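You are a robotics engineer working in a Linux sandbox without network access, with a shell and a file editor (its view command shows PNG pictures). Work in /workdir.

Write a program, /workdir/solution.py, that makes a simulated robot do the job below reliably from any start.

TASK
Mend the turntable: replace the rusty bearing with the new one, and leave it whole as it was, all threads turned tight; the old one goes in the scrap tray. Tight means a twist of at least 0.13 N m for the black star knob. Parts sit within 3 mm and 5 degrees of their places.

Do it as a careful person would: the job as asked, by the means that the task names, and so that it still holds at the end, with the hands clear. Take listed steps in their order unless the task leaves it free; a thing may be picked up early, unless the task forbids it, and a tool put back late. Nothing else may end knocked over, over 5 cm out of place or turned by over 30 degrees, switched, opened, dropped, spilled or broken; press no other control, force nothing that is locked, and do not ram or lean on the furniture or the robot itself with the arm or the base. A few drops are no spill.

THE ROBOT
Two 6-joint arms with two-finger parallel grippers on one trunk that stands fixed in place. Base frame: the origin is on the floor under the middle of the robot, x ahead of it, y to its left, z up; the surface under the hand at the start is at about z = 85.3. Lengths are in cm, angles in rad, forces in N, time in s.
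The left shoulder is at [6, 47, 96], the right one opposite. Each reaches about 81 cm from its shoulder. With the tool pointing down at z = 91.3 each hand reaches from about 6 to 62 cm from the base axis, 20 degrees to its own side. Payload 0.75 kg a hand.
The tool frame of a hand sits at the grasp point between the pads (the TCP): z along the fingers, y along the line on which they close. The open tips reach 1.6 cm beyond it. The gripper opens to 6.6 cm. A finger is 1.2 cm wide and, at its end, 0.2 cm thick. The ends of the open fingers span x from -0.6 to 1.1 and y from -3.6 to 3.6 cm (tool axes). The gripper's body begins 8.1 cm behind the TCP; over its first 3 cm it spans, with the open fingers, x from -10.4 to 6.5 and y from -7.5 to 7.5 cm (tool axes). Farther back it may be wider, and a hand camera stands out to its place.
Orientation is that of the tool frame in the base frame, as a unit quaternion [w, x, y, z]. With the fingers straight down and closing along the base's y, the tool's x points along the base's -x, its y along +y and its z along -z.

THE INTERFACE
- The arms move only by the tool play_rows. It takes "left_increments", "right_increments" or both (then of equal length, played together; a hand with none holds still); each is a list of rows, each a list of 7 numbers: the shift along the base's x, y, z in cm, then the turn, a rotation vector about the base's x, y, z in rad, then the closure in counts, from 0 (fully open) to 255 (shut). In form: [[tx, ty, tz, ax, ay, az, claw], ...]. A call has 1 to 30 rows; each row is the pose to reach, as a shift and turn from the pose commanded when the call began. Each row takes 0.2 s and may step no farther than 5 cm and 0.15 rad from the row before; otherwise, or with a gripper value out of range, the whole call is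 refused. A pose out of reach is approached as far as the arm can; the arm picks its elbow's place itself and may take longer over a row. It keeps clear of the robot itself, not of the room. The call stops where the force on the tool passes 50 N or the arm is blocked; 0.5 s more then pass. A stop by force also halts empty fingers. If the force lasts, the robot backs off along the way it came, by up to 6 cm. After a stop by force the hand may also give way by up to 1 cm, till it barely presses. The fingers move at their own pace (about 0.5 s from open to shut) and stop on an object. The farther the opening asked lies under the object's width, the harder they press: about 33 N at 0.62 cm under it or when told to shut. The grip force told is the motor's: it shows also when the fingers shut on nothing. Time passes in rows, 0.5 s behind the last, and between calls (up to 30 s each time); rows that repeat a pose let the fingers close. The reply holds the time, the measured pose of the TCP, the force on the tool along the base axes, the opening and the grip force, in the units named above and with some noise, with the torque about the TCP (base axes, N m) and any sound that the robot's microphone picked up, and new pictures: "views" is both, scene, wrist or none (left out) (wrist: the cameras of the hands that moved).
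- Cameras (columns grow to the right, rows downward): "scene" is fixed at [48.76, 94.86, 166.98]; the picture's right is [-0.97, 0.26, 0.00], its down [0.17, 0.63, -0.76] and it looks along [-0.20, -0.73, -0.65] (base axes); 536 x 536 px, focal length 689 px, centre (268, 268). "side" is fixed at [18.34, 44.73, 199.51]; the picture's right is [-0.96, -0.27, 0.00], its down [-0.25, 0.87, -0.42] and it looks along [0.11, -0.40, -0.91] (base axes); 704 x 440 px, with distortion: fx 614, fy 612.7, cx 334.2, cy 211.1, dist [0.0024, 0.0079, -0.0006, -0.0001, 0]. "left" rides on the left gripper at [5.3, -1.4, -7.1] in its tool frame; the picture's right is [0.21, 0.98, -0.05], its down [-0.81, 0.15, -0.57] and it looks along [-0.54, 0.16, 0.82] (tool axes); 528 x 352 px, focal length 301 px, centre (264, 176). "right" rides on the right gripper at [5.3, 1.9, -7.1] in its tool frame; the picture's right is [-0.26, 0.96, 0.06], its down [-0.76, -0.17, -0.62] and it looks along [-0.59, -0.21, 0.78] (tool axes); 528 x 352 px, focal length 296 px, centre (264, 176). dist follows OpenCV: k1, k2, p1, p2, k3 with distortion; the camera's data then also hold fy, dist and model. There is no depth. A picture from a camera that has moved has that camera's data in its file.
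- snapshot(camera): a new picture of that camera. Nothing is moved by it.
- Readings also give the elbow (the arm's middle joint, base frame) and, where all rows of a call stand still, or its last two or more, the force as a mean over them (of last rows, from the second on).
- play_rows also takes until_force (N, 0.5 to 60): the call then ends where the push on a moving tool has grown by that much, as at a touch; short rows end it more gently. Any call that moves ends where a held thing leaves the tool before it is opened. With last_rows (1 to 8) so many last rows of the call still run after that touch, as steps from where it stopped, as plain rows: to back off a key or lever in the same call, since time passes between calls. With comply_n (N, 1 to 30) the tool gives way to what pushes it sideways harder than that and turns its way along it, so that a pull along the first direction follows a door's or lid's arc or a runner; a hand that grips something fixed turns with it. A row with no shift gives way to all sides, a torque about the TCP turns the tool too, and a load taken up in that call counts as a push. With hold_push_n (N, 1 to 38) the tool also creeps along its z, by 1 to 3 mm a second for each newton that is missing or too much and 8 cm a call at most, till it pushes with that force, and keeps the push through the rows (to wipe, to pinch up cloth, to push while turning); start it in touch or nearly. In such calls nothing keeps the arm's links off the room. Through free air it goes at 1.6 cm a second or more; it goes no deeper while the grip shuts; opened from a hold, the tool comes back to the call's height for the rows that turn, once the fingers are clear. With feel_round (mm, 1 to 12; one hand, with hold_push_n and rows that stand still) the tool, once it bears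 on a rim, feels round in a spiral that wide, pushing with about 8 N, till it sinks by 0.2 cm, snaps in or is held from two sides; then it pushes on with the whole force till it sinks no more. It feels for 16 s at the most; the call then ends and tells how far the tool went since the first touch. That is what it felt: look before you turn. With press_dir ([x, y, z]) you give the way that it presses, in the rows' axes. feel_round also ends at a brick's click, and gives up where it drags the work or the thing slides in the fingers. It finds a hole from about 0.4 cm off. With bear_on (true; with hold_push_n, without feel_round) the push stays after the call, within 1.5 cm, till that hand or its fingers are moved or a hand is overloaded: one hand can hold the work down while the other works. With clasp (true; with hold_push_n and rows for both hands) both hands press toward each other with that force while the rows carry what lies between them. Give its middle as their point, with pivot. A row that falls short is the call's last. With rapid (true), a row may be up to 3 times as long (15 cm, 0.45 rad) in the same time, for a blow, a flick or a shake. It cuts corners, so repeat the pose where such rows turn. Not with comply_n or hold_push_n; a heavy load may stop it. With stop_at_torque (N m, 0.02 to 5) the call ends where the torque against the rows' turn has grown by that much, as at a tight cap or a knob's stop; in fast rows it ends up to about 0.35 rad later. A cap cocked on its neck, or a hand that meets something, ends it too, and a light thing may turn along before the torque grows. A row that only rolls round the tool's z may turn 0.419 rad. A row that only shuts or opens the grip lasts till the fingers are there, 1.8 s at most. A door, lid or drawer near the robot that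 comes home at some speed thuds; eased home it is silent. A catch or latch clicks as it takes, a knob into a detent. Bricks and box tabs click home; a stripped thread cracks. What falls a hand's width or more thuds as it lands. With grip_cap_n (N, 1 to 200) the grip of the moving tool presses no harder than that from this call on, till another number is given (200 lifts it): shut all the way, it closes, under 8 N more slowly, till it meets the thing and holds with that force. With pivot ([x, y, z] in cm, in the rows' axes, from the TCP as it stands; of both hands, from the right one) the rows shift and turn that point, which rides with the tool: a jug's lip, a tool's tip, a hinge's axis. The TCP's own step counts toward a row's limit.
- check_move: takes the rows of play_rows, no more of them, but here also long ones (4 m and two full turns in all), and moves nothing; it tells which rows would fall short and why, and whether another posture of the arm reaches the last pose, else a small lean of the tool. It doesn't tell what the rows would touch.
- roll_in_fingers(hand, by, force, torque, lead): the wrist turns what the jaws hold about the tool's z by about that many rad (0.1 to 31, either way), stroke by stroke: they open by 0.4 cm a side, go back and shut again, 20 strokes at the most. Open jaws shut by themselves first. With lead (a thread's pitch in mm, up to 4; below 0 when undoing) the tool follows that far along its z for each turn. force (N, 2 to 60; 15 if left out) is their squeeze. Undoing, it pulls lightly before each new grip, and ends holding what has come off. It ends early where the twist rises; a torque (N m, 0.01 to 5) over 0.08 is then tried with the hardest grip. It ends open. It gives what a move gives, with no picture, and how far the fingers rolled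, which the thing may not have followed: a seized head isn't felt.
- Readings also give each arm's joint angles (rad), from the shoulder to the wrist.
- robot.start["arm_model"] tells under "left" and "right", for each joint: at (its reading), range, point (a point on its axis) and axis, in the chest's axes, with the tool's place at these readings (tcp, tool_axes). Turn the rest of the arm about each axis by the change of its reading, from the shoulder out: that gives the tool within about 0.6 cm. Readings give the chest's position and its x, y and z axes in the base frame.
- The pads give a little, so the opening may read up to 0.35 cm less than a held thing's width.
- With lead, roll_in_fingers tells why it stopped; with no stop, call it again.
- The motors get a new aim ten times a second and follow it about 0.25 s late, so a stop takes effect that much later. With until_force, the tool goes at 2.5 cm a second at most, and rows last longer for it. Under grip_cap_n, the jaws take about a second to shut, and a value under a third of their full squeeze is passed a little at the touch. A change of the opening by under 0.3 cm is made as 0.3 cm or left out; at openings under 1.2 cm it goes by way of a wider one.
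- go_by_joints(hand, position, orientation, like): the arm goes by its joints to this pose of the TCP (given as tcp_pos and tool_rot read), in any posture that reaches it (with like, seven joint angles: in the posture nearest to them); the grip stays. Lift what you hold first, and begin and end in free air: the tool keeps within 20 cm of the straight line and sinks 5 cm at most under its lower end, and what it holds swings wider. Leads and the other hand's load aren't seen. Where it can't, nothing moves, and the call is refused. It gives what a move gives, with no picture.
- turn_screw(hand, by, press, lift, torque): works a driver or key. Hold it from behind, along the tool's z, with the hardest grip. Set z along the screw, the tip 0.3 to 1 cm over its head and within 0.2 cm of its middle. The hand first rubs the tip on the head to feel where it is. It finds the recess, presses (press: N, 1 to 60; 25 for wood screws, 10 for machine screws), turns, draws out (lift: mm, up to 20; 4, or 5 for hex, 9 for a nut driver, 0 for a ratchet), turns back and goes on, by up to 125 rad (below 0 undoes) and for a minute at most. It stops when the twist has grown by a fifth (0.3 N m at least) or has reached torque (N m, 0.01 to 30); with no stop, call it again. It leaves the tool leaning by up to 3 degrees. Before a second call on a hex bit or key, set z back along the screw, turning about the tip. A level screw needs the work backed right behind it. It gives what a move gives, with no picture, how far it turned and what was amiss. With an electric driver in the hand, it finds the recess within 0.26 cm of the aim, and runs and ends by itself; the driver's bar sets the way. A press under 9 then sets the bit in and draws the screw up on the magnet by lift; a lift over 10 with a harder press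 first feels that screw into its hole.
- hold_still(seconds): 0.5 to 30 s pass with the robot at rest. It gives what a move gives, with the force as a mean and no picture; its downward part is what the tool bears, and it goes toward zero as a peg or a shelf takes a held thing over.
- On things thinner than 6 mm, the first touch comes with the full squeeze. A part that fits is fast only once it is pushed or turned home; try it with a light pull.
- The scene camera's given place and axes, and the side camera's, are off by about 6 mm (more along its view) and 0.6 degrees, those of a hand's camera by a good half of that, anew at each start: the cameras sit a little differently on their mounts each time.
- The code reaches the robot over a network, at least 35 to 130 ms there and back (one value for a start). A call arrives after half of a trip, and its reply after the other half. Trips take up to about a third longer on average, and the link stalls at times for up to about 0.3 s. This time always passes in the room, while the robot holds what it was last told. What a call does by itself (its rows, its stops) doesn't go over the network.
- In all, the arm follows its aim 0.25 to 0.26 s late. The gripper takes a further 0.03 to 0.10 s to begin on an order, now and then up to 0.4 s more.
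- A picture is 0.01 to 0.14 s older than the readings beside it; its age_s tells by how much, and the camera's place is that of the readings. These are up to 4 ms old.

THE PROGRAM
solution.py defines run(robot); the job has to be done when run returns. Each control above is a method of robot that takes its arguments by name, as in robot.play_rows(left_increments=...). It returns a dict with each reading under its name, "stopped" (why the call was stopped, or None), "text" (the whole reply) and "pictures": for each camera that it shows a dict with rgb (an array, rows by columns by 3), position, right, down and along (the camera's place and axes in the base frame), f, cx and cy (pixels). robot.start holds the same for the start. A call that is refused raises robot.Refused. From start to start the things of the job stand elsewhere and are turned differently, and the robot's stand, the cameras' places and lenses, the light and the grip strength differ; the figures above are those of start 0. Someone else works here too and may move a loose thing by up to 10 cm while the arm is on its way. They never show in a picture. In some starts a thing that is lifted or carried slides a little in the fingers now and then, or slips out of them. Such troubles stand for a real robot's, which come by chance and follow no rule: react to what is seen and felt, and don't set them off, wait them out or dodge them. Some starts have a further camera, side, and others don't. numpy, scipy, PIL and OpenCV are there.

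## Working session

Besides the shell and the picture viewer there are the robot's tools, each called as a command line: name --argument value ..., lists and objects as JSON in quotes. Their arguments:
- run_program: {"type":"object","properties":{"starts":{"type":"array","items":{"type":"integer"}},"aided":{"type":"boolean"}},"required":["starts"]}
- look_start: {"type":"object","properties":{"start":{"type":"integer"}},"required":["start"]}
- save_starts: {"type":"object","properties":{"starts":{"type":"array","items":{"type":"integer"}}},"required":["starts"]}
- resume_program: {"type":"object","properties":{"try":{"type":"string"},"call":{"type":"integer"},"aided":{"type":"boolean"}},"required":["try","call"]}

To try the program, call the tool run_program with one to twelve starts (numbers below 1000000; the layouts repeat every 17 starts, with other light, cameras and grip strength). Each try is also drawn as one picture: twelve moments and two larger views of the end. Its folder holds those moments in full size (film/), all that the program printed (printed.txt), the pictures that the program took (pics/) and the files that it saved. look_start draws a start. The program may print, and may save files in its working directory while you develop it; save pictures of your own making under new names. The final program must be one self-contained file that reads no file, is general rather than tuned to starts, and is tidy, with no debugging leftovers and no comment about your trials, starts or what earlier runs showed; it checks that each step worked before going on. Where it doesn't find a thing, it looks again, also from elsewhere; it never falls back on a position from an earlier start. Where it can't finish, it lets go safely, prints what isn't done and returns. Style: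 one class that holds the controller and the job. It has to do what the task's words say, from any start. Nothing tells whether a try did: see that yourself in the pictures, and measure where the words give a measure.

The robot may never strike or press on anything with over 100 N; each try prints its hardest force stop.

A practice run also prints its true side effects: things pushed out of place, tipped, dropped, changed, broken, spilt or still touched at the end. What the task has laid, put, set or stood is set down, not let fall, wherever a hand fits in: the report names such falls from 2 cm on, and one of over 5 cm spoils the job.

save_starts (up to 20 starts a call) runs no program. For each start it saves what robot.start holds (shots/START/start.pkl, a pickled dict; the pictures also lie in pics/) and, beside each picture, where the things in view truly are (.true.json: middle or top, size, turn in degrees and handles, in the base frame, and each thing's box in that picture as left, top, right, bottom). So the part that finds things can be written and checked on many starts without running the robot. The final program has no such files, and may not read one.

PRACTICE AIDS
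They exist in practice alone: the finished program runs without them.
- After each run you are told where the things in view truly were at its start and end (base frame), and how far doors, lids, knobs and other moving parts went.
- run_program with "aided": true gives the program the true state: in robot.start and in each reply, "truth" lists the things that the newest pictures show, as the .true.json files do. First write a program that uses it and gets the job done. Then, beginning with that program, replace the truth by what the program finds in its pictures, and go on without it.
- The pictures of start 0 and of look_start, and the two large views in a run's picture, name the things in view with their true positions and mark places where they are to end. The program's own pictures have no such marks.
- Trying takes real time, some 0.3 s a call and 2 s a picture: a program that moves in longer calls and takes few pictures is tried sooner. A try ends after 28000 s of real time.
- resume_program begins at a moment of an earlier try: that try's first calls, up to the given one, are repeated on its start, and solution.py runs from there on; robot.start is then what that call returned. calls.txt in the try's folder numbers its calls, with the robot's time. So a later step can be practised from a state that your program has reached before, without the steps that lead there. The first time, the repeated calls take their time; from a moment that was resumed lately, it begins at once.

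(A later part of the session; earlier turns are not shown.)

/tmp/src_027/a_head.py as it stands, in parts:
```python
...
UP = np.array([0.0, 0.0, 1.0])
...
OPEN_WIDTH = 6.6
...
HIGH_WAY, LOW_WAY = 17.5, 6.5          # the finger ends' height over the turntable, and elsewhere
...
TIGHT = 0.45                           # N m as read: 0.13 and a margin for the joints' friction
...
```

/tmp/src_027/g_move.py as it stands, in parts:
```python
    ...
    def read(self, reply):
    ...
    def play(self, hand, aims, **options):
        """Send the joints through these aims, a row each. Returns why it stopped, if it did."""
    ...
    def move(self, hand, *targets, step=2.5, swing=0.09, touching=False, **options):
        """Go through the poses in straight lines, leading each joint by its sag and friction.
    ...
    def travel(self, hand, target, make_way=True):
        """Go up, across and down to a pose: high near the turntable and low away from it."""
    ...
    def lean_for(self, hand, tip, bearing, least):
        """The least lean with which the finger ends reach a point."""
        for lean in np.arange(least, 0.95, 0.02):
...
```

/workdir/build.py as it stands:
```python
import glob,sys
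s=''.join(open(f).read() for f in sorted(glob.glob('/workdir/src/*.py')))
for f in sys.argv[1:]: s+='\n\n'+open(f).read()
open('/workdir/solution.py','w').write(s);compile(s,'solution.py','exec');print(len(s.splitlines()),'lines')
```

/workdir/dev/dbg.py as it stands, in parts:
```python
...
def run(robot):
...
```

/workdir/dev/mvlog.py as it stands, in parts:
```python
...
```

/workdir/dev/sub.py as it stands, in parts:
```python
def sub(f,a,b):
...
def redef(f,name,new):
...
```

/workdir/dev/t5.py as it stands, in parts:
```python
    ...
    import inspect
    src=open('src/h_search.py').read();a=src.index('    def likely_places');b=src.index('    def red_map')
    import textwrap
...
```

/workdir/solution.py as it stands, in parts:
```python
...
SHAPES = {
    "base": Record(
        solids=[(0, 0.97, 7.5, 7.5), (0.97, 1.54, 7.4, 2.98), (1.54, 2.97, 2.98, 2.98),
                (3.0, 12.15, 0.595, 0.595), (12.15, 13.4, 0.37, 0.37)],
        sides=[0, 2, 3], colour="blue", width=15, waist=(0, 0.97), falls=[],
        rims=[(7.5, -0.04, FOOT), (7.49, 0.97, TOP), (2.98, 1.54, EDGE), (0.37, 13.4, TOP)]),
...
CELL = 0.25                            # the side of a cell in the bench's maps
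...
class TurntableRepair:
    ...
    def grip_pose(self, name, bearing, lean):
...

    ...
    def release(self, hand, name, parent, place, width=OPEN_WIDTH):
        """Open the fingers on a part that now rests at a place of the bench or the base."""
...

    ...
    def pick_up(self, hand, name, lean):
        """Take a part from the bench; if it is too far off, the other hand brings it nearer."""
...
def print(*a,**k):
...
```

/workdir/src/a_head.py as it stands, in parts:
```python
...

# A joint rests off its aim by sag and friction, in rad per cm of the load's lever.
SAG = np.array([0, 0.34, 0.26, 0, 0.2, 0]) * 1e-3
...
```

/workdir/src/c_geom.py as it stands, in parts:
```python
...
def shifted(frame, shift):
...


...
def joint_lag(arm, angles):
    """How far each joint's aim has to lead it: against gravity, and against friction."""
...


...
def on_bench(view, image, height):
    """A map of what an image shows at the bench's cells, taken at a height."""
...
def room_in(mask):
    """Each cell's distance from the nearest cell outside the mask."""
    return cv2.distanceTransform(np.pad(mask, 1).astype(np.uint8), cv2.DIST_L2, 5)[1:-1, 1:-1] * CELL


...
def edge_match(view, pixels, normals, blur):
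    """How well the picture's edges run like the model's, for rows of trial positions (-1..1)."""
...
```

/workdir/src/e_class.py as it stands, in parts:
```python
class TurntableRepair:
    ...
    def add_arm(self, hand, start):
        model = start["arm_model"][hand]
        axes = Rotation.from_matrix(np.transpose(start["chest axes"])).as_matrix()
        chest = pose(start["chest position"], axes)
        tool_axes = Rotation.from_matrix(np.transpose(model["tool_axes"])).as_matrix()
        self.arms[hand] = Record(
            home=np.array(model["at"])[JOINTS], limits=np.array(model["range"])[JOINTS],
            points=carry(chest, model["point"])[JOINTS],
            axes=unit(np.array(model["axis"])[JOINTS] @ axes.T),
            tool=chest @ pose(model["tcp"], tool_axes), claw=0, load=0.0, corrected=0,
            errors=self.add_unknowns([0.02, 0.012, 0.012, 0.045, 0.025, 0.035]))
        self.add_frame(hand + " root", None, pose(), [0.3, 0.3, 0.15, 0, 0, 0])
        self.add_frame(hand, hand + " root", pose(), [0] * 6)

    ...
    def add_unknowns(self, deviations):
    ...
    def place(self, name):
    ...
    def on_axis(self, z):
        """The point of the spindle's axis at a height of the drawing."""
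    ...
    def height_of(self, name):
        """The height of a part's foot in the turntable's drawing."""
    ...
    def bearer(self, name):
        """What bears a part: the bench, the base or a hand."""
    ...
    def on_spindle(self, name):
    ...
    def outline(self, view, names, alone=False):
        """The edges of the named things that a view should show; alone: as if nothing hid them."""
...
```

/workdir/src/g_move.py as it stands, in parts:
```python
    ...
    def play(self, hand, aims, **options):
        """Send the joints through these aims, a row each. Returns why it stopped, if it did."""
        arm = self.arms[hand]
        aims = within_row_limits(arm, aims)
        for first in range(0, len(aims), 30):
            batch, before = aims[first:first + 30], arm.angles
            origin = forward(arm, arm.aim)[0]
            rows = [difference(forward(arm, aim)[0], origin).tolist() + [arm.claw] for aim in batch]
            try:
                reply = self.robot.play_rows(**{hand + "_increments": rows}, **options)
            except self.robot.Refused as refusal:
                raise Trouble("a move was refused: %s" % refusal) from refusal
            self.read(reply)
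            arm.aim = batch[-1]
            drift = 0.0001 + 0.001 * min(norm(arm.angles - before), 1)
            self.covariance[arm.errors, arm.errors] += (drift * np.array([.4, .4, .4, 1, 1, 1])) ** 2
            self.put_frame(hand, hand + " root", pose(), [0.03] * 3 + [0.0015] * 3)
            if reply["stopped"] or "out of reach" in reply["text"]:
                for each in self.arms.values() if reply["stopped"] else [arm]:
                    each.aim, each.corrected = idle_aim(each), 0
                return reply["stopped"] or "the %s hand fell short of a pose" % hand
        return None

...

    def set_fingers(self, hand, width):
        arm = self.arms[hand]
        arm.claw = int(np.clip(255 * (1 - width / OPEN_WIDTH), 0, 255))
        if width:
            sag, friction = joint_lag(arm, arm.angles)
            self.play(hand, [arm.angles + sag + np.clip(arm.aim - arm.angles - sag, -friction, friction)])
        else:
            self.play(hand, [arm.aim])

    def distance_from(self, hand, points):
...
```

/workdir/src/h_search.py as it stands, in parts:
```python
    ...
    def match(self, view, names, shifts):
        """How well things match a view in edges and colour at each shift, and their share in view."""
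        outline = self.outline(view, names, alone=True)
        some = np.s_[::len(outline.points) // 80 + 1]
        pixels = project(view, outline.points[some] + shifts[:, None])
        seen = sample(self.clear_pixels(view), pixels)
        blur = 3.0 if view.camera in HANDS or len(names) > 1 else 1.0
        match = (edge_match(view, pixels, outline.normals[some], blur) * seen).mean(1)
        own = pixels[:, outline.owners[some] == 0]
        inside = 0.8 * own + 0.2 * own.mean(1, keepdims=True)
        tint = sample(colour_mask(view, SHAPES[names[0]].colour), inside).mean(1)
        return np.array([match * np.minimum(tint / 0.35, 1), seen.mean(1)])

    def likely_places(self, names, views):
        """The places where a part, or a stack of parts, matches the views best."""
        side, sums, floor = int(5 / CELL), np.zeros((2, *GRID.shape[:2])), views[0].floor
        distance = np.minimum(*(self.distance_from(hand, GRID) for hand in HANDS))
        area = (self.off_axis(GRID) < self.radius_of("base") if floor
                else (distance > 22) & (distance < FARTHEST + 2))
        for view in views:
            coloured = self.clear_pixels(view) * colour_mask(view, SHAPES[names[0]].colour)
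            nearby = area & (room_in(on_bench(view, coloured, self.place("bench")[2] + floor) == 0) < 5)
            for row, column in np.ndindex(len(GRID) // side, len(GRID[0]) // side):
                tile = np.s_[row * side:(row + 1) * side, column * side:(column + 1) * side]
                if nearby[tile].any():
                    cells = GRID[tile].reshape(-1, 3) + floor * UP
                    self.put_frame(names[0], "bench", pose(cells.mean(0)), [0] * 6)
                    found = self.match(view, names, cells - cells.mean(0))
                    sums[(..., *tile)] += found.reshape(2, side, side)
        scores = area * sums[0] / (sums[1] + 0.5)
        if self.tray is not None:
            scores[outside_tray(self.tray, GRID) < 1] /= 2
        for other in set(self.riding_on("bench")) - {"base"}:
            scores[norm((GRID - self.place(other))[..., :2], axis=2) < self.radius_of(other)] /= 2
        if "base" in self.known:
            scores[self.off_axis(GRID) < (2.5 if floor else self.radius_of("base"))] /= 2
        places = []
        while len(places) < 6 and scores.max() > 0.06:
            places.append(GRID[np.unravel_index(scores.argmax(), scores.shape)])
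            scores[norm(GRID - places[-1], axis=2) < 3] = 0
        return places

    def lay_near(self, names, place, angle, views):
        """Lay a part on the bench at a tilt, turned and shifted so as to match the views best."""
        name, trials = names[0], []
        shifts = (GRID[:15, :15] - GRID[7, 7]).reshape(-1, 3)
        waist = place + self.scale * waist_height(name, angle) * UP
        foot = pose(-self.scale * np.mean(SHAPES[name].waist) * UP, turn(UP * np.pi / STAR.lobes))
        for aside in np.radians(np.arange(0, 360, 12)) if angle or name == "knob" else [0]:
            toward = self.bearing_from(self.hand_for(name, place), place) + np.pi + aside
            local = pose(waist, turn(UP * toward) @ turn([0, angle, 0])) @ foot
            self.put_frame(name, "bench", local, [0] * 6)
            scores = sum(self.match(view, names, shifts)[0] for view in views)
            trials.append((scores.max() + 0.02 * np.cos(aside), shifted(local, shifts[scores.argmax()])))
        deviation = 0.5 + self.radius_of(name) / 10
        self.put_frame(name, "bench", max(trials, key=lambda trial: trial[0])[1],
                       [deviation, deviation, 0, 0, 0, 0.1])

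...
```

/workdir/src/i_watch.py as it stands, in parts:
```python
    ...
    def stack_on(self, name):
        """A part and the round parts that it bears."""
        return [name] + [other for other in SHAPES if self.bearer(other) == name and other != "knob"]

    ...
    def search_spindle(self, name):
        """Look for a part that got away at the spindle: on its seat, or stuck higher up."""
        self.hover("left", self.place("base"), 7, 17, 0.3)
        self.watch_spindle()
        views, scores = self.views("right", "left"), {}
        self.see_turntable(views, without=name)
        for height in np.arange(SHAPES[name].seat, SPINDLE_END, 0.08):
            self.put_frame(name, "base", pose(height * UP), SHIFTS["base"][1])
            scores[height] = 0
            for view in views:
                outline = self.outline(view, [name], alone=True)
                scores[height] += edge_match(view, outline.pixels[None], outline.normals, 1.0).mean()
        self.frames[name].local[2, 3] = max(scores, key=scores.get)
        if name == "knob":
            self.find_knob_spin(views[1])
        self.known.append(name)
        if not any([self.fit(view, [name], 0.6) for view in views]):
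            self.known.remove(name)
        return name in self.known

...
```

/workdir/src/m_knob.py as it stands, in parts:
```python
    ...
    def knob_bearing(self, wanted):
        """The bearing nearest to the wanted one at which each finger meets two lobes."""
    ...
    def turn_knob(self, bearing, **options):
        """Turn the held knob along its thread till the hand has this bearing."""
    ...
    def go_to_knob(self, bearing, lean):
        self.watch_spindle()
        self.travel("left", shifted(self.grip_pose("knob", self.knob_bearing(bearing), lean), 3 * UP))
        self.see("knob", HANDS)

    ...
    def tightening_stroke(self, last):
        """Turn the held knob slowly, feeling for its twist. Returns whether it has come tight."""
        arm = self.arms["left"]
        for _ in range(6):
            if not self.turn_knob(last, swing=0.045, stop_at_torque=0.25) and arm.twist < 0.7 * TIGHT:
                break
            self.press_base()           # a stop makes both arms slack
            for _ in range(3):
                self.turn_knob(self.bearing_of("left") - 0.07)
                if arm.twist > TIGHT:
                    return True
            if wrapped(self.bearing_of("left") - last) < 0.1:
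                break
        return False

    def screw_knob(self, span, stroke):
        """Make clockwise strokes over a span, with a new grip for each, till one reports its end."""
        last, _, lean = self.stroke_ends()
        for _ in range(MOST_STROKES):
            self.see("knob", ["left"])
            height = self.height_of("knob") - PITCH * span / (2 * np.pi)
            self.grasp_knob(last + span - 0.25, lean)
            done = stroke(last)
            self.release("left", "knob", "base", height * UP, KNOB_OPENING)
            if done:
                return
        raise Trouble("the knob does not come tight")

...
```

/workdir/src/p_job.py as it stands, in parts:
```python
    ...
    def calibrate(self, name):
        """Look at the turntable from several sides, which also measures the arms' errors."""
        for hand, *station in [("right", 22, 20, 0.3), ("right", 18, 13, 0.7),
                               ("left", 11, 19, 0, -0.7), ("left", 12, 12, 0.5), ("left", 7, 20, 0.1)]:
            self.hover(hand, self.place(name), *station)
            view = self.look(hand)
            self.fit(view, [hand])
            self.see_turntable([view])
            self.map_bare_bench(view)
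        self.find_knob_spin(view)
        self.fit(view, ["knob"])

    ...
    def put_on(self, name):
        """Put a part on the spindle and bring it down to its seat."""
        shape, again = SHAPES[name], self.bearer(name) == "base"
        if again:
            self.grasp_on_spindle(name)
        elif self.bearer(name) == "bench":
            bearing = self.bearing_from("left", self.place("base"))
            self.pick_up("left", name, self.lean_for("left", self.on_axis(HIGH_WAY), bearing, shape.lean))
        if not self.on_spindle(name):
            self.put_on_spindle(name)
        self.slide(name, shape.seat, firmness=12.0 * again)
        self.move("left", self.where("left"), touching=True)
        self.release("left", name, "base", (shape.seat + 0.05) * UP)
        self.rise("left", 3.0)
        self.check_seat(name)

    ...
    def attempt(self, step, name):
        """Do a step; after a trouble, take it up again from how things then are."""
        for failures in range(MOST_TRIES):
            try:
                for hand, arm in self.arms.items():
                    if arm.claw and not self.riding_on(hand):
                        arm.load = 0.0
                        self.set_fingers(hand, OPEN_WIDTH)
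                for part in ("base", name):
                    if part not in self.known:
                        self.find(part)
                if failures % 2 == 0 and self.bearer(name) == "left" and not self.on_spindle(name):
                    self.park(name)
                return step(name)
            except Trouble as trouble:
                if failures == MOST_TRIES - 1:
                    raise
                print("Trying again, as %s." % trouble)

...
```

```bash
cd /workdir && grep -ho "heard: [a-z ,]*" runs/02[3478]*/dbg.txt | sort | uniq -c; python3 - <<'E'
import sys;sys.path.insert(0,'dev')
from sub import *
sub('src/c_geom.py','''    return cv2.distanceTransform(np.pad(mask, 1).astype(np.uint8), cv2.DIST_L2, 5)[1:-1, 1:-1] * CELL''','''    framed = np.pad(mask, 1).astype(np.uint8)
    return cv2.distanceTransform(framed, cv2.DIST_L2, 5)[1:-1, 1:-1] * CELL''')
sub('src/g_move.py','''            drift = 0.0001 + 0.001 * min(norm(arm.angles - before), 1)
            self.covariance[arm.errors, arm.errors] += (drift * np.array([.4, .4, .4, 1, 1, 1])) ** 2
''','''            drift = JOINT_DRIFT * (0.1 + min(norm(arm.angles - before), 1))
            self.covariance[arm.errors, arm.errors] += drift ** 2
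''')
sub('src/e_class.py','self.add_unknowns([0.02, 0.012, 0.012, 0.045, 0.025, 0.035])','self.add_unknowns(JOINT_ERROR)')
sub('src/a_head.py','''# A joint rests off''','''# How far a joint's reading may be off, and how much that changes in a long move.
JOINT_ERROR = np.array([20, 12, 12, 45, 25, 35]) * 1e-3
JOINT_DRIFT = np.array([0.4, 0.4, 0.4, 1, 1, 1]) * 1e-3

# A joint rests off''')
redef('src/g_move.py','set_fingers','''
    def set_fingers(self, hand, width):
        """Shut the fingers, or open them to a width with the arm pressing on nothing."""
        arm = self.arms[hand]
        arm.claw = int(np.clip(255 * (1 - width / OPEN_WIDTH), 0, 255))
        sag, friction = joint_lag(arm, arm.angles)
        at_ease = arm.angles + sag + np.clip(arm.aim - arm.angles - sag, -friction, friction)
        self.play(hand, [at_ease if width else arm.aim])
''')
sub('src/h_search.py','"""How well things match a view in edges and colour at each shift, and their share in view."""','"""For each shift: how well things match a view in edges and colour, and the share seen."""')
sub('src/h_search.py','''            nearby = area & (room_in(on_bench(view, coloured, self.place("bench")[2] + floor) == 0) < 5)
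''','''            coloured = on_bench(view, coloured, self.place("bench")[2] + floor)
            nearby = area & (room_in(coloured == 0) < 5)
''')
sub('src/h_search.py','''            trials.append((scores.max() + 0.02 * np.cos(aside), shifted(local, shifts[scores.argmax()])))
''','''            trials.append((scores.max() + 0.02 * np.cos(aside),
                           shifted(local, shifts[scores.argmax()])))
''')
sub('src/i_watch.py','''[other for other in SHAPES if self.bearer(other) == name and other != "knob"]''','''[part for part in SHAPES if self.bearer(part) == name and part != "knob"]''')
sub('src/i_watch.py','''                scores[height] += edge_match(view, outline.pixels[None], outline.normals, 1.0).mean()
''','''                scores[height] += edge_match(view, outline.pixels[None], outline.normals, 1).mean()
''')
sub('src/m_knob.py','''        self.travel("left", shifted(self.grip_pose("knob", self.knob_bearing(bearing), lean), 3 * UP))
''','''        grip = self.grip_pose("knob", self.knob_bearing(bearing), lean)
        self.travel("left", shifted(grip, 3 * UP))
''')
sub('src/m_knob.py','''            if not self.turn_knob(last, swing=0.045, stop_at_torque=0.25) and arm.twist < 0.7 * TIGHT:
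''','''            stopped = self.turn_knob(last, swing=0.045, stop_at_torque=0.25)
            if not stopped and arm.twist < 0.7 * TIGHT:
''')
sub('src/m_knob.py','"""Make clockwise strokes over a span, with a new grip for each, till one reports its end."""','"""Make clockwise strokes over a span, each with a new grip, till one reports the end."""')
sub('src/p_job.py','''                               ("left", 11, 19, 0, -0.7), ("left", 12, 12, 0.5), ("left", 7, 20, 0.1)]:
''','''                               ("left", 11, 19, 0, -0.7), ("left", 12, 12, 0.5),
                               ("left", 7, 20, 0.1)]:
''')
sub('src/p_job.py','''            self.pick_up("left", name, self.lean_for("left", self.on_axis(HIGH_WAY), bearing, shape.lean))
''','''            lean = self.lean_for("left", self.on_axis(HIGH_WAY), bearing, shape.lean)
            self.pick_up("left", name, lean)
''')
sub('src/p_job.py','''            try:
                for hand, arm in self.arms.items():
                    if arm.claw and''','''            try:
                if self.bearer("knob") == "left" and self.on_spindle("knob"):
                    self.release("left", "knob", "base", self.height_of("knob") * UP)
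                for hand, arm in self.arms.items():
                    if arm.claw and''')
E
python3 build.py && python3 - <<'E'
import ast,re,collections
s=open('/workdir/solution.py').read();t=ast.parse(s)
names=collections.Counter(re.findall(r'[A-Za-z_]\w*',s))
for n in ast.walk(t):
    if isinstance(n,ast.FunctionDef):
        if names[n.name]<2: print('unused def',n.name)
        st={x.id for x in ast.walk(n) if isinstance(x,ast.Name) and isinstance(x.ctx,ast.Store)}|{a.arg for a in n.args.args}
        ld={x.id for x in ast.walk(n) if isinstance(x,ast.Name) and isinstance(x.ctx,ast.Load)}
        if st-ld-{'_','self'}: print(n.name,st-ld)
for n in t.body:
    if isinstance(n,ast.Assign):
        for x in ast.walk(n.targets[0]):
            if isinstance(x,ast.Name) and names[x.id]<2: print('unused',x.id)
print([i+1 for i,l in enumerate(s.splitlines()) if len(l)>100])
E
```

```text
     21 heard: thud
1737 lines
unused def __init__
[]
```

```bash
cd /workdir && grep -c "heard" runs/02[347]*/dbg.txt | grep -v ':0'; cat > dev/noside.py <<'E'
def job(s):
    s.fixed_cameras=['scene'];s.run()
E
python3 build.py dev/dbg.py dev/mvlog.py dev/noside.py; rm -rf /tmp/src_029; cp -r src /tmp/src_029
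```

```text
1833 lines
```

run_program --starts '[64,65,66,67,68,69,70,71,72,73,74,77]' --aided true

```text
start 64: the program ran to its end; ended at 1139 s after 648 calls; force stops 0; side effects: none; picture: runs/029_start64/film.png
truly, at the start (base frame, cm): turntable base middle [47.9, 14.1, 92.5], turned -93.0 degrees; new bearing middle [41.8, 32.4, 86.2], turned 74.0 degrees; aluminium turntable disc middle [47.9, 14.1, 93.1], turned -93.0 degrees; centring cone middle [47.9, 14.1, 95.7], turned -93.0 degrees; brass collar middle [47.9, 14.1, 97.6], turned -93.0 degrees; black star knob middle [47.9, 14.1, 100.1], turned 126.0 degrees; scrap top [48.8, -14.0, 85.7], turned -110.0 degrees; tacked tee joint middle [46.7, -69.1, 89.7], turned -85.0 degrees; steel welding plate middle [47.3, -77.0, 86.5], turned -93.0 degrees
truly, at the end (base frame, cm): 
truly, parts that move: first bench drawer slides from 0 (shut) to 360 (open) mm: 0 at the start, 0 to 0 on the way, 0 at the end; second bench drawer slides from 0 (shut) to 360 (open) mm: 43.9 at the start, 43.9 to 43.9 on the way, 43.9 at the end; blue leg of the angle gauge turns from 0 (shut) to 180 (open) degrees: 0 at the start, 0 to 0 on the way, 0 at the end
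The turntable is mended and the rusty bearing is in the scrap tray.

start 65: the program ran to its end; ended at 1114 s after 616 calls; force stops 0; side effects: none; picture: runs/029_start65/film.png
truly, at the start (base frame, cm): turntable base middle [40.8, 16.0, 92.2], turned -88.0 degrees; new bearing middle [37.1, 33.2, 86.4], turned 81.0 degrees; aluminium turntable disc middle [40.8, 16.0, 92.8], turned -88.0 degrees; centring cone middle [40.8, 16.0, 95.2], turned -88.0 degrees; brass collar middle [40.8, 16.0, 96.9], turned -88.0 degrees; black star knob middle [40.8, 16.0, 99.1], turned -88.0 degrees; scrap top [44.6, -9.2, 86.0], turned -106.0 degrees; tacked tee joint middle [46.2, -67.3, 90.3], turned -80.0 degrees; pen cap middle [67.4, 26.5, 89.8], turned 90.0 degrees; steel welding plate middle [47.5, -74.8, 86.8], turned -88.0 degrees; first bench drawer middle [40.2, 40.8, 71.6], slid to 0.0 (shut 0.0, open 36.0)
truly, at the end (base frame, cm): turntable base middle [41.5, 15.7, 92.2], turned -86.0 degrees; new bearing middle [41.5, 15.7, 89.3], turned 64.0 degrees; aluminium turntable disc middle [41.5, 15.7, 92.8], turned -86.0 degrees; centring cone middle [41.5, 15.7, 95.2], turned -86.0 degrees; brass collar middle [41.5, 15.7, 96.9], turned -53.0 degrees; black star knob middle [41.5, 15.7, 99.1], turned -34.0 degrees; rusty bearing middle [45.2, -9.1, 86.8], turned -142.0 degrees; scrap top [44.6, -9.2, 86.0], turned -106.0 degrees; pen cap middle [67.4, 26.5, 89.8], turned 90.0 degrees; scrap tray middle [44.6, -9.2, 87.0], turned -106.0 degrees; chipping hammer middle [68.9, -43.9, 86.8], turned 0.0 degrees; rusty pry bar middle [67.1, 58.2, 90.0], turned -68.0 degrees; blue leg of the angle gauge middle [68.1, -31.2, 86.7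], turned to 0.0 degrees (shut 0.0, open 180.0); angle gauge middle [67.8, -31.2, 86.6], turned -74.0 degrees; first bench drawer middle [40.2, 40.8, 71.6], slid to 0.0 (shut 0.0, open 36.0); part-used welding rod middle [72.6, 37.6, 85.8], turned -165.0 degrees
truly, parts that move: first bench drawer slides from 0 (shut) to 360 (open) mm: 0 at the start, 0 to 0 on the way, 0 at the end; second bench drawer slides from 0 (shut) to 360 (open) mm: 0 at the start, 0 to 0 on the way, 0 at the end; blue leg of the angle gauge turns from 0 (shut) to 180 (open) degrees: 0 at the start, 0 to 0 on the way, 0 at the end; third bench drawer slides from 0 (shut) to 360 (open) mm: 0 at the start, 0 to 0 on the way, 0 at the end
Trying again, as the collar is not where it was.
The turntable is mended and the rusty bearing is in the scrap tray.

start 66: the program ran to its end; ended at 1101 s after 625 calls; force stops 0; side effects: none; picture: runs/029_start66/film.png
truly, at the start (base frame, cm): turntable base middle [45.5, 7.1, 92.3], turned -88.0 degrees; new bearing middle [42.4, 25.5, 86.7], turned -79.0 degrees; aluminium turntable disc middle [45.5, 7.1, 92.9], turned -88.0 degrees; centring cone middle [45.5, 7.1, 95.1], turned -88.0 degrees; brass collar middle [45.5, 7.1, 96.8], turned -88.0 degrees; black star knob middle [45.5, 7.1, 98.9], turned -88.0 degrees; scrap top [40.7, -9.1, 86.3], turned -110.0 degrees; scrap tray middle [40.7, -9.1, 87.3], turned -110.0 degrees
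truly, at the end (base frame, cm): turntable base middle [44.7, 8.3, 92.3], turned -88.0 degrees; new bearing middle [44.7, 8.3, 89.5], turned -90.0 degrees; aluminium turntable disc middle [44.8, 8.3, 92.9], turned -89.0 degrees; centring cone middle [44.8, 8.3, 95.1], turned -88.0 degrees; brass collar middle [44.8, 8.3, 96.8], turned -88.0 degrees; black star knob middle [44.7, 8.3, 98.9], turned -87.0 degrees; rusty bearing middle [41.0, -9.3, 87.1], turned -142.0 degrees; scrap top [40.7, -9.1, 86.3], turned -110.0 degrees; scrap tray middle [40.7, -9.1, 87.3], turned -110.0 degrees; first bench drawer middle [45.0, 31.9, 72.0], slid to 0.0 (shut 0.0, open 36.0); rusty pry bar middle [72.0, 49.2, 90.5], turned -68.0 degrees; blue leg of the angle gauge middle [73.7, -39.7, 87.1], turned to 0.0 degrees (shut 0.0, open 180.0); angle gauge middle [73.4, -39.7, 86.9], turned -82.0 degrees; chipping hammer middle [73.4, -52.9, 87.3], turned 0.0 degrees; second bench drawer middle [46.4, -17.5, 72.0], slid to 0.0 (shut 0.0, open 36.0); loose paper sheet middle [74.1, 41.8, 86.0], its own corners [[60.3, 53.7, 86.0], [67.6, 24.9, 86.0], [87.9, 30.0, 86.0], [80.7, 58.8, 86.1]], 100% lying open
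truly, parts that move: first bench drawer slides from 0 (shut) to 360 (open) mm: 0 at the start, 0 to 0 on the way, 0 at the end; second bench drawer slides from 0 (shut) to 360 (open) mm: 0 at the start, 0 to 0 on the way, 0 at the end; blue leg of the angle gauge turns from 0 (shut) to 180 (open) degrees: 0 at the start, 0 to 0 on the way, 0 at the end
The turntable is mended and the rusty bearing is in the scrap tray.

start 67: the program ran to its end; ended at 1111 s after 631 calls; force stops 0; side effects: none; picture: runs/029_start67/film.png
truly, at the start (base frame, cm): turntable base middle [38.9, 15.0, 92.6], turned -93.0 degrees; new bearing middle [34.9, 31.1, 86.4], turned 51.0 degrees; aluminium turntable disc middle [38.9, 15.0, 93.2], turned -93.0 degrees; centring cone middle [38.9, 15.0, 95.7], turned -93.0 degrees; brass collar middle [38.9, 15.0, 97.6], turned -93.0 degrees; black star knob middle [38.9, 15.0, 100.1], turned -62.0 degrees; scrap top [38.7, -18.1, 86.0], turned -72.0 degrees; tacked tee joint middle [38.2, -67.4, 90.2], turned -85.0 degrees; steel welding plate middle [38.8, -76.1, 86.7], turned -93.0 degrees; chipping hammer middle [62.4, -46.9, 86.9], turned -5.0 degrees; scrap tray middle [38.7, -18.1, 86.9], turned -72.0 degrees; blue leg of the angle gauge middle [59.8, -37.3, 86.8], turned to 0.0 degrees (shut 0.0, open 180.0); angle gauge middle [59.6, -37.3, 86.6], turned -90.0 degrees; pen cap middle [66.3, 23.4, 89.8], turned 84.0 degrees
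truly, at the end (base frame, cm): turntable base middle [38.9, 15.2, 92.6], turned -91.0 degrees; new bearing middle [38.8, 15.2, 89.6], turned 30.0 degrees; aluminium turntable disc middle [38.9, 15.2, 93.2], turned -91.0 degrees; centring cone middle [38.9, 15.2, 95.7], turned -88.0 degrees; brass collar middle [38.8, 15.2, 97.6], turned -79.0 degrees; black star knob middle [38.9, 15.2, 99.9], turned 10.0 degrees; rusty bearing middle [39.1, -17.9, 86.8], turned -147.0 degrees; scrap top [38.7, -18.1, 86.0], turned -72.0 degrees; scrap tray middle [38.7, -18.1, 86.9], turned -72.0 degrees; blue leg of the angle gauge middle [59.8, -37.3, 86.8], turned to 0.0 degrees (shut 0.0, open 180.0); angle gauge middle [59.6, -37.3, 86.6], turned -90.0 degrees; chipping hammer middle [62.4, -46.9, 86.9], turned -5.0 degrees; tacked tee joint middle [38.2, -67.4, 90.2], turned -85.0 degrees; pen cap middle [66.3, 23.4, 89.8], turned 84.0 degrees; rusty pry bar middle [68.3, 55.1, 90.0], turned -73.0 degrees; first bench drawer middle [40.2, 39.8, 71.6], slid to 0.0 (shut 0.0, open 36.0)
truly, parts that move: blue leg of the angle gauge turns from 0 (shut) to 180 (open) degrees: 0 at the start, 0 to 0 on the way, 0 at the end; first bench drawer slides from 0 (shut) to 360 (open) mm: 0 at the start, 0 to 0 on the way, 0 at the end; second bench drawer slides from 0 (shut) to 360 (open) mm: 0 at the start, 0 to 0 on the way, 0 at the end
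Trying again, as the collar has slipped out of the fingers.
Trying again, as the cone has slipped out of the fingers.
The turntable is mended and the rusty bearing is in the scrap tray.

start 68: the program ran to its end; ended at 1143 s after 650 calls; force stops 0; side effects: none; picture: runs/029_start68/film.png
truly, at the start (base frame, cm): turntable base middle [45.3, 7.0, 92.3], turned -89.0 degrees; new bearing middle [42.5, 28.9, 86.1], turned -52.0 degrees; aluminium turntable disc middle [45.3, 7.0, 92.9], turned -89.0 degrees; centring cone middle [45.3, 7.0, 95.4], turned -89.0 degrees; brass collar middle [45.3, 7.0, 97.3], turned -89.0 degrees; black star knob middle [45.3, 7.0, 99.7], turned 1.0 degrees; scrap top [41.7, -21.0, 85.6], turned -91.0 degrees; scrap tray middle [41.7, -21.0, 86.6], turned -91.0 degrees
truly, at the end (base frame, cm): turntable base middle [45.4, 7.2, 92.3], turned -88.0 degrees; new bearing middle [45.4, 7.2, 89.2], turned -60.0 degrees; aluminium turntable disc middle [45.4, 7.2, 92.9], turned -90.0 degrees; centring cone middle [45.4, 7.2, 95.4], turned -89.0 degrees; brass collar middle [45.4, 7.2, 97.3], turned -90.0 degrees; black star knob middle [45.4, 7.2, 99.6], turned 25.0 degrees; rusty bearing middle [42.1, -20.7, 86.5], turned -167.0 degrees; scrap top [41.7, -21.0, 85.6], turned -91.0 degrees; scrap tray middle [41.7, -21.0, 86.6], turned -91.0 degrees; first bench drawer middle [44.9, 31.8, 71.3], slid to 0.0 (shut 0.0, open 36.0); blue leg of the angle gauge middle [72.3, -42.8, 86.6], turned to 0.0 degrees (shut 0.0, open 180.0); rusty pry bar middle [71.9, 49.0, 89.8], turned -69.0 degrees; angle gauge middle [72.1, -42.9, 86.4], turned -72.0 degrees; second bench drawer middle [46.0, -17.6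, 71.3], slid to 0.0 (shut 0.0, open 36.0); chipping hammer middle [72.9, -53.2, 86.5], turned -1.0 degrees; loose paper sheet middle [74.0, 41.6, 85.3], its own corners [[60.3, 53.5, 85.3], [67.4, 24.7, 85.3], [87.8, 29.7, 85.3], [80.7, 58.5, 85.4]], 100% lying open
truly, parts that move: first bench drawer slides from 0 (shut) to 360 (open) mm: 0 at the start, 0 to 0 on the way, 0 at the end; second bench drawer slides from 0 (shut) to 360 (open) mm: 0 at the start, 0 to 0 on the way, 0 at the end; blue leg of the angle gauge turns from 0 (shut) to 180 (open) degrees: 0 at the start, 0 to 0 on the way, 0 at the end
Trying again, as the rusty bearing has slid in the fingers.
The turntable is mended and the rusty bearing is in the scrap tray.

start 69: the program ran to its end; ended at 968 s after 553 calls; force stops 0; side effects: none; picture: runs/029_start69/film.png
truly, at the start (base frame, cm): turntable base middle [42.5, 11.1, 91.3], turned -86.0 degrees; new bearing middle [36.3, 27.8, 85.8], turned 36.0 degrees; aluminium turntable disc middle [42.5, 11.1, 91.9], turned -86.0 degrees; centring cone middle [42.5, 11.1, 94.1], turned -86.0 degrees; brass collar middle [42.5, 11.1, 95.8], turned -86.0 degrees; black star knob middle [42.5, 11.1, 98.1], turned -163.0 degrees; scrap top [48.3, -13.5, 85.4], turned -100.0 degrees; scrap tray middle [48.3, -13.5, 86.3], turned -100.0 degrees; pen cap middle [68.7, 22.4, 89.5], turned 90.0 degrees; second bench drawer middle [44.3, -13.4, 71.1], slid to 0.0 (shut 0.0, open 36.0)
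truly, at the end (base frame, cm): turntable base middle [42.6, 11.3, 91.3], turned -86.0 degrees; new bearing middle [42.7, 11.3, 88.6], turned 26.0 degrees; aluminium turntable disc middle [42.7, 11.3, 91.9], turned -87.0 degrees; centring cone middle [42.7, 11.4, 94.1], turned -87.0 degrees; brass collar middle [42.6, 11.4, 95.8], turned -87.0 degrees; black star knob middle [42.6, 11.3, 97.9], turned -49.0 degrees; rusty bearing middle [48.5, -13.4, 86.2], turned -163.0 degrees; scrap top [48.3, -13.5, 85.4], turned -100.0 degrees; scrap tray middle [48.3, -13.5, 86.3], turned -100.0 degrees; blue leg of the angle gauge middle [65.5, -34.4, 86.2], turned to 0.0 degrees (shut 0.0, open 180.0); angle gauge middle [65.3, -34.3, 86.0], turned -110.0 degrees; chipping hammer middle [68.3, -46.3, 86.3], turned -24.0 degrees; rusty pry bar middle [67.5, 54.2, 89.6], turned -66.0 degrees; first bench drawer middle [41.1, 35.9, 71.1], slid to 0.0 (shut 0.0, open 36.0); pen cap middle [68.7, 22.4, 89.5], turned 90.0 degrees; loose paper sheet middle [69.8, 46.9, 85.1], its own corners [[55.6, 58.2, 85.1], [63.9, 29.7, 85.1], [84.1, 35.5, 85.1], [75.8, 64.1, 85.2]], 100% lying open
truly, parts that move: second bench drawer slides from 0 (shut) to 360 (open) mm: 0 at the start, 0 to 0 on the way, 0 at the end; first bench drawer slides from 0 (shut) to 360 (open) mm: 0 at the start, 0 to 0 on the way, 0 at the end; blue leg of the angle gauge turns from 0 (shut) to 180 (open) degrees: 0 at the start, 0 to 0 on the way, 0 at the end
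The turntable is mended and the rusty bearing is in the scrap tray.

start 70: the program ran to its end; ended at 1170 s after 672 calls; force stops 0; side effects: none; picture: runs/029_start70/film.png
truly, at the start (base frame, cm): turntable base middle [46.7, 9.0, 90.5], turned -83.0 degrees; new bearing middle [42.0, 25.3, 85.0], turned -46.0 degrees; aluminium turntable disc middle [46.7, 9.0, 91.1], turned -83.0 degrees; centring cone middle [46.7, 9.0, 93.3], turned -83.0 degrees; brass collar middle [46.7, 9.0, 94.9], turned -83.0 degrees; black star knob middle [46.7, 9.0, 96.9], turned -83.0 degrees; scrap top [48.8, -13.5, 84.7], turned -73.0 degrees; scrap tray middle [48.8, -13.5, 85.7], turned -73.0 degrees; first bench drawer middle [38.6, 33.0, 70.3], slid to 5.52 (shut 0.0, open 36.0)
truly, at the end (base frame, cm): turntable base middle [45.8, 10.1, 90.5], turned -83.0 degrees; new bearing middle [45.8, 10.2, 87.8], turned -59.0 degrees; aluminium turntable disc middle [45.8, 10.1, 91.1], turned -81.0 degrees; centring cone middle [45.8, 10.2, 93.3], turned -82.0 degrees; brass collar middle [45.8, 10.2, 94.9], turned -75.0 degrees; black star knob middle [45.8, 10.1, 96.9], turned 37.0 degrees; rusty bearing middle [49.0, -13.3, 85.4], turned -132.0 degrees; scrap top [48.8, -13.5, 84.7], turned -73.0 degrees; scrap tray middle [48.8, -13.5, 85.7], turned -73.0 degrees; first bench drawer middle [38.6, 33.0, 70.3], slid to 5.52 (shut 0.0, open 36.0); blue leg of the angle gauge middle [69.3, -37.0, 85.6], turned to 0.0 degrees (shut 0.0, open 180.0); angle gauge middle [69.0, -37.0, 85.4], turned -88.0 degrees; rusty pry bar middle [69.5, 53.2, 88.8], turned -63.0 degrees; pen cap middle [72.5, 21.6, 88.6], turned 93.0 degrees; loose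 paper sheet middle [72.2, 46.1, 84.3], its own corners [[57.4, 56.7, 84.3], [67.1, 28.6, 84.4], [87.0, 35.5, 84.3], [77.3, 63.5, 84.4]], 100% lying open; part-used welding rod middle [76.7, 33.1, 84.5], turned -161.0 degrees
truly, parts that move: first bench drawer slides from 0 (shut) to 360 (open) mm: 55.2 at the start, 55.2 to 55.2 on the way, 55.2 at the end; second bench drawer slides from 0 (shut) to 360 (open) mm: 0 at the start, 0 to 0 on the way, 0 at the end; blue leg of the angle gauge turns from 0 (shut) to 180 (open) degrees: 0 at the start, 0 to 0 on the way, 0 at the end
The turntable is mended and the rusty bearing is in the scrap tray.

start 71: the program ran to its end; ended at 856 s after 467 calls; force stops 0; side effects: tt worn is still touched; picture: runs/029_start71/film.png
truly, at the start (base frame, cm): turntable base middle [47.2, 8.6, 91.4], turned -86.0 degrees; new bearing middle [38.9, 27.2, 85.4], turned 140.0 degrees; aluminium turntable disc middle [47.2, 8.6, 92.1], turned -86.0 degrees; centring cone middle [47.2, 8.6, 94.5], turned -86.0 degrees; brass collar middle [47.2, 8.6, 96.3], turned -86.0 degrees; black star knob middle [47.2, 8.6, 98.5], turned -86.0 degrees; scrap top [52.0, -17.9, 85.0], turned -69.0 degrees; scrap tray middle [52.0, -17.9, 85.9], turned -69.0 degrees
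truly, at the end (base frame, cm): turntable base middle [46.9, 8.9, 91.4], turned -86.0 degrees; new bearing middle [38.9, 27.2, 85.4], turned 140.0 degrees; copper earth ring middle [62.8, 22.0, 85.3], turned -68.0 degrees; aluminium turntable disc middle [48.2, 45.0, 85.9], turned -46.0 degrees; centring cone middle [59.0, 35.2, 85.7], turned -56.0 degrees; brass collar middle [50.1, 33.2, 85.3], turned -61.0 degrees; black star knob middle [54.2, 25.3, 86.0], turned -144.0 degrees; scrap top [52.0, -17.9, 85.0], turned -69.0 degrees; scrap tray middle [52.0, -17.9, 85.9], turned -69.0 degrees; rusty pry bar middle [71.9, 51.8, 89.1], turned -66.0 degrees; blue leg of the angle gauge middle [74.0, -37.1, 85.8], turned to 0.0 degrees (shut 0.0, open 180.0); angle gauge middle [73.8, -37.1, 85.6], turned -86.0 degrees; pen cap middle [73.6, 20.2, 89.0], turned 92.0 degrees; loose paper sheet middle [74.3, 44.6, 84.6], its own corners [[60.0, 55.8, 84.6], [68.4, 27.4, 84.7], [88.6, 33.3, 84.6], [80.2, 61.8, 84.7]], 100% lying open
truly, parts that move: second bench drawer slides from 0 (shut) to 360 (open) mm: 0 at the start, 0 to 0 on the way, 0 at the end; first bench drawer slides from 0 (shut) to 360 (open) mm: 0 at the start, 0 to 0 on the way, 0 at the end; blue leg of the angle gauge turns from 0 (shut) to 180 (open) degrees: 0 at the start, 0 to 0 on the way, 0 at the end; clipboard clip turns from 0 (shut) to 24 (open) degrees: 0.6 at the start, 0.6 to 0.6 on the way, 0.6 at the end
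Trying again, as the rusty bearing is not where it was.
Trying again, as the rusty bearing is not where it was.
Trying again, as the rusty bearing is nowhere to be seen.
Trying again, as the rusty bearing is nowhere to be seen.
Trying again, as the rusty bearing is nowhere to be seen.
Trying again, as the rusty bearing is nowhere to be seen.
Stopped, as the rusty bearing is nowhere to be seen. Not done: put the rusty bearing in the scrap tray; put on the new bearing; put on the copper ring; put on the disc; put on the cone; put on the collar; screw the knob tight.

start 72: the program ran to its end; ended at 1155 s after 639 calls; force stops 0; side effects: none; picture: runs/029_start72/film.png
truly, at the start (base frame, cm): turntable base middle [37.8, 13.5, 92.0], turned -92.0 degrees; new bearing middle [33.5, 31.5, 85.7], turned 91.0 degrees; aluminium turntable disc middle [37.8, 13.5, 92.6], turned -92.0 degrees; centring cone middle [37.8, 13.5, 95.1], turned -92.0 degrees; brass collar middle [37.8, 13.5, 97.0], turned -92.0 degrees; black star knob middle [37.8, 13.5, 99.3], turned -92.0 degrees; scrap top [34.4, -3.1, 85.3], turned -79.0 degrees; tacked tee joint middle [38.1, -69.7, 89.2], turned -84.0 degrees; scrap tray middle [34.4, -3.1, 86.2], turned -79.0 degrees; chipping hammer middle [62.0, -48.0, 86.2], turned -4.0 degrees; steel welding plate middle [38.8, -77.5, 86.0], turned -92.0 degrees; pen cap middle [65.0, 22.3, 89.3], turned 85.0 degrees; blue leg of the angle gauge middle [60.3, -32.6, 86.1], turned to 0.0 degrees (shut 0.0, open 180.0)
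truly, at the end (base frame, cm): turntable base middle [37.6, 13.9, 92.0], turned -92.0 degrees; new bearing middle [37.6, 13.9, 88.9], turned 89.0 degrees; aluminium turntable disc middle [37.6, 13.9, 92.6], turned -91.0 degrees; centring cone middle [37.7, 13.9, 95.1], turned -92.0 degrees; brass collar middle [37.6, 13.9, 97.0], turned -92.0 degrees; black star knob middle [37.6, 13.9, 99.3], turned -29.0 degrees; rusty bearing middle [34.9, -2.7, 86.1], turned -164.0 degrees; scrap top [34.4, -3.1, 85.3], turned -79.0 degrees; blue leg of the angle gauge middle [60.3, -32.6, 86.1], turned to 0.0 degrees (shut 0.0, open 180.0); angle gauge middle [60.1, -32.5, 85.9], turned -109.0 degrees; chipping hammer middle [62.0, -48.0, 86.2], turned -4.0 degrees; rusty pry bar middle [66.7, 54.0, 89.4], turned -72.0 degrees; steel rule middle [60.3, -17.8, 84.9], turned -178.0 degrees; tacked tee joint middle [38.1, -69.7, 89.2], turned -84.0 degrees; scrap tray middle [34.4, -3.1, 86.2], turned -79.0 degrees; wire brush middle [75.8, -23.0, 86.7], turned -172.0 degrees
truly, parts that move: blue leg of the angle gauge turns from 0 (shut) to 180 (open) degrees: 0 at the start, 0 to 0 on the way, 0 at the end; second bench drawer slides from 0 (shut) to 360 (open) mm: 0 at the start, 0 to 0 on the way, 0 at the end; first bench drawer slides from 0 (shut) to 360 (open) mm: 0 at the start, 0 to 0 on the way, 0 at the end; third bench drawer slides from 0 (shut) to 360 (open) mm: 0 at the start, 0 to 0 on the way, 0 at the end
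The turntable is mended and the rusty bearing is in the scrap tray.

start 73: the program ran to its end; ended at 1126 s after 607 calls; force stops 0; side effects: none; picture: runs/029_start73/film.png
truly, at the start (base frame, cm): turntable base middle [46.6, 7.1, 90.7], turned -89.0 degrees; new bearing middle [43.2, 22.7, 84.8], turned 153.0 degrees; aluminium turntable disc middle [46.6, 7.1, 91.3], turned -89.0 degrees; centring cone middle [46.6, 7.1, 93.7], turned -89.0 degrees; brass collar middle [46.6, 7.1, 95.5], turned -89.0 degrees; black star knob middle [46.6, 7.1, 97.6], turned -89.0 degrees; scrap top [40.7, -14.2, 84.4], turned -98.0 degrees; scrap tray middle [40.7, -14.2, 85.4], turned -98.0 degrees
truly, at the end (base frame, cm): turntable base middle [46.3, 7.7, 90.7], turned -87.0 degrees; new bearing middle [46.4, 7.7, 87.8], turned 148.0 degrees; aluminium turntable disc middle [46.3, 7.8, 91.3], turned -88.0 degrees; centring cone middle [46.4, 7.8, 93.7], turned -89.0 degrees; brass collar middle [46.3, 7.8, 95.5], turned -89.0 degrees; black star knob middle [46.3, 7.7, 97.6], turned 121.0 degrees; rusty bearing middle [41.0, -13.8, 85.2], turned -164.0 degrees; scrap top [40.7, -14.3, 84.4], turned -98.0 degrees; scrap tray middle [40.7, -14.3, 85.4], turned -98.0 degrees; blue leg of the angle gauge middle [68.4, -41.9, 85.2], turned to 0.0 degrees (shut 0.0, open 180.0); angle gauge middle [68.2, -41.9, 85.0], turned -92.0 degrees; first bench drawer middle [46.3, 31.8, 70.1], slid to 0.0 (shut 0.0, open 36.0); rusty pry bar middle [73.4, 49.0, 88.5], turned -69.0 degrees; second bench drawer middle [47.2, -17.5, 70.1], slid to 0.0 (shut 0.0, open 36.0); steel rule middle [72.1, -23.2, 84.1], turned -176.0 degrees; loose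 paper sheet middle [75.5, 41.6, 84.1], its own corners [[61.8, 53.5, 84.1], [68.7, 24.7, 84.1], [89.1, 29.6, 84.1], [82.2, 58.5, 84.1]], 100% lying open
truly, parts that move: first bench drawer slides from 0 (shut) to 360 (open) mm: 0 at the start, 0 to 0 on the way, 0 at the end; second bench drawer slides from 0 (shut) to 360 (open) mm: 0 at the start, 0 to 0 on the way, 0 at the end; blue leg of the angle gauge turns from 0 (shut) to 180 (open) degrees: 0 at the start, 0 to 0 on the way, 0 at the end
Trying again, as the knob is not where it was.
The turntable is mended and the rusty bearing is in the scrap tray.

start 74: the program ran to its end; ended at 1043 s after 598 calls; force stops 0; side effects: none; picture: runs/029_start74/film.png
truly, at the start (base frame, cm): turntable base middle [40.5, 10.3, 91.4], turned -91.0 degrees; new bearing middle [33.8, 36.9, 85.5], turned 160.0 degrees; aluminium turntable disc middle [40.5, 10.3, 92.0], turned -91.0 degrees; centring cone middle [40.5, 10.3, 94.4], turned -91.0 degrees; brass collar middle [40.5, 10.3, 96.2], turned -91.0 degrees; black star knob middle [40.5, 10.3, 98.5], turned 79.0 degrees; scrap top [36.6, -15.1, 85.1], turned -63.0 degrees; scrap tray middle [36.6, -15.1, 86.0], turned -63.0 degrees; second bench drawer middle [35.5, -14.2, 70.7], slid to 4.62 (shut 0.0, open 36.0); pen cap middle [67.6, 19.4, 89.0], turned 87.0 degrees
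truly, at the end (base frame, cm): turntable base middle [40.6, 10.5, 91.4], turned -90.0 degrees; new bearing middle [40.6, 10.6, 88.5], turned 122.0 degrees; aluminium turntable disc middle [40.6, 10.5, 92.0], turned -92.0 degrees; centring cone middle [40.6, 10.5, 94.4], turned -90.0 degrees; brass collar middle [40.6, 10.5, 96.2], turned -91.0 degrees; black star knob middle [40.6, 10.5, 98.3], turned -42.0 degrees; rusty bearing middle [37.1, -14.7, 85.9], turned -146.0 degrees; scrap top [36.6, -15.1, 85.1], turned -63.0 degrees; scrap tray middle [36.6, -15.1, 86.0], turned -63.0 degrees; blue leg of the angle gauge middle [63.1, -41.0, 85.9], turned to 0.0 degrees (shut 0.0, open 180.0); angle gauge middle [62.9, -41.2, 85.7], turned -59.0 degrees; steel rule middle [63.0, -26.4, 84.7], turned -168.0 degrees; first bench drawer middle [37.4, 35.2, 70.7], slid to 3.85 (shut 0.0, open 36.0); rusty pry bar middle [69.0, 51.1, 89.1], turned -71.0 degrees; pen cap middle [67.6, 19.4, 89.0], turned 87.0 degrees; chipping hammer middle [68.4, -52.9, 85.9], turned 9.0 degrees
truly, parts that move: second bench drawer slides from 0 (shut) to 360 (open) mm: 46.2 at the start, 46.2 to 46.2 on the way, 46.2 at the end; first bench drawer slides from 0 (shut) to 360 (open) mm: 38.5 at the start, 38.5 to 38.5 on the way, 38.5 at the end; blue leg of the angle gauge turns from 0 (shut) to 180 (open) degrees: 0 at the start, 0 to 0 on the way, 0 at the end
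Trying again, as the rusty bearing is not where it was.
The turntable is mended and the rusty bearing is in the scrap tray.

start 77: the program ran to its end; ended at 1149 s after 645 calls; force stops 0; side effects: none; picture: runs/029_start77/film.png
truly, at the start (base frame, cm): turntable base middle [43.7, 6.1, 91.8], turned -94.0 degrees; new bearing middle [42.8, 19.2, 85.6], turned -100.0 degrees; aluminium turntable disc middle [43.7, 6.1, 92.4], turned -94.0 degrees; centring cone middle [43.7, 6.1, 95.0], turned -94.0 degrees; brass collar middle [43.7, 6.1, 96.9], turned -94.0 degrees; black star knob middle [43.7, 6.1, 99.3], turned -64.0 degrees; scrap top [36.9, -19.8, 85.1], turned -91.0 degrees; scrap tray middle [36.9, -19.8, 86.1], turned -91.0 degrees
truly, at the end (base frame, cm): turntable base middle [43.7, 6.2, 91.8], turned -94.0 degrees; new bearing middle [43.7, 6.3, 88.7], turned -122.0 degrees; aluminium turntable disc middle [43.7, 6.3, 92.4], turned -92.0 degrees; centring cone middle [43.7, 6.3, 95.0], turned -93.0 degrees; brass collar middle [43.7, 6.3, 96.9], turned -93.0 degrees; black star knob middle [43.7, 6.2, 99.2], turned 21.0 degrees; rusty bearing middle [37.5, -19.3, 86.0], turned -154.0 degrees; scrap top [36.9, -19.8, 85.1], turned -91.0 degrees; scrap tray middle [36.9, -19.8, 86.1], turned -91.0 degrees; blue leg of the angle gauge middle [63.4, -47.1, 86.0], turned to 0.0 degrees (shut 0.0, open 180.0); angle gauge middle [63.2, -47.1, 85.8], turned -83.0 degrees; first bench drawer middle [45.6, 30.8, 70.8], slid to 0.0 (shut 0.0, open 36.0); steel rule middle [67.3, -25.4, 84.8], turned 161.0 degrees; chipping hammer middle [65.7, -56.4, 86.0], turned -6.0 degrees; rusty pry bar middle [74.2, 45.4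, 89.2], turned -74.0 degrees; loose paper sheet middle [75.5, 37.9, 84.8], its own corners [[62.9, 51.0, 84.8], [67.3, 21.7, 84.8], [88.1, 24.8, 84.8], [83.7, 54.1, 84.8]], 100% lying open
truly, parts that move: first bench drawer slides from 0 (shut) to 360 (open) mm: 0 at the start, 0 to 0 on the way, 0 at the end; second bench drawer slides from 0 (shut) to 360 (open) mm: 0 at the start, 0 to 0 on the way, 0 at the end; blue leg of the angle gauge turns from 0 (shut) to 180 (open) degrees: 0 at the start, 0 to 0 on the way, 0 at the end
Trying again, as the knob is not where it was.
The turntable is mended and the rusty bearing is in the scrap tray.
```

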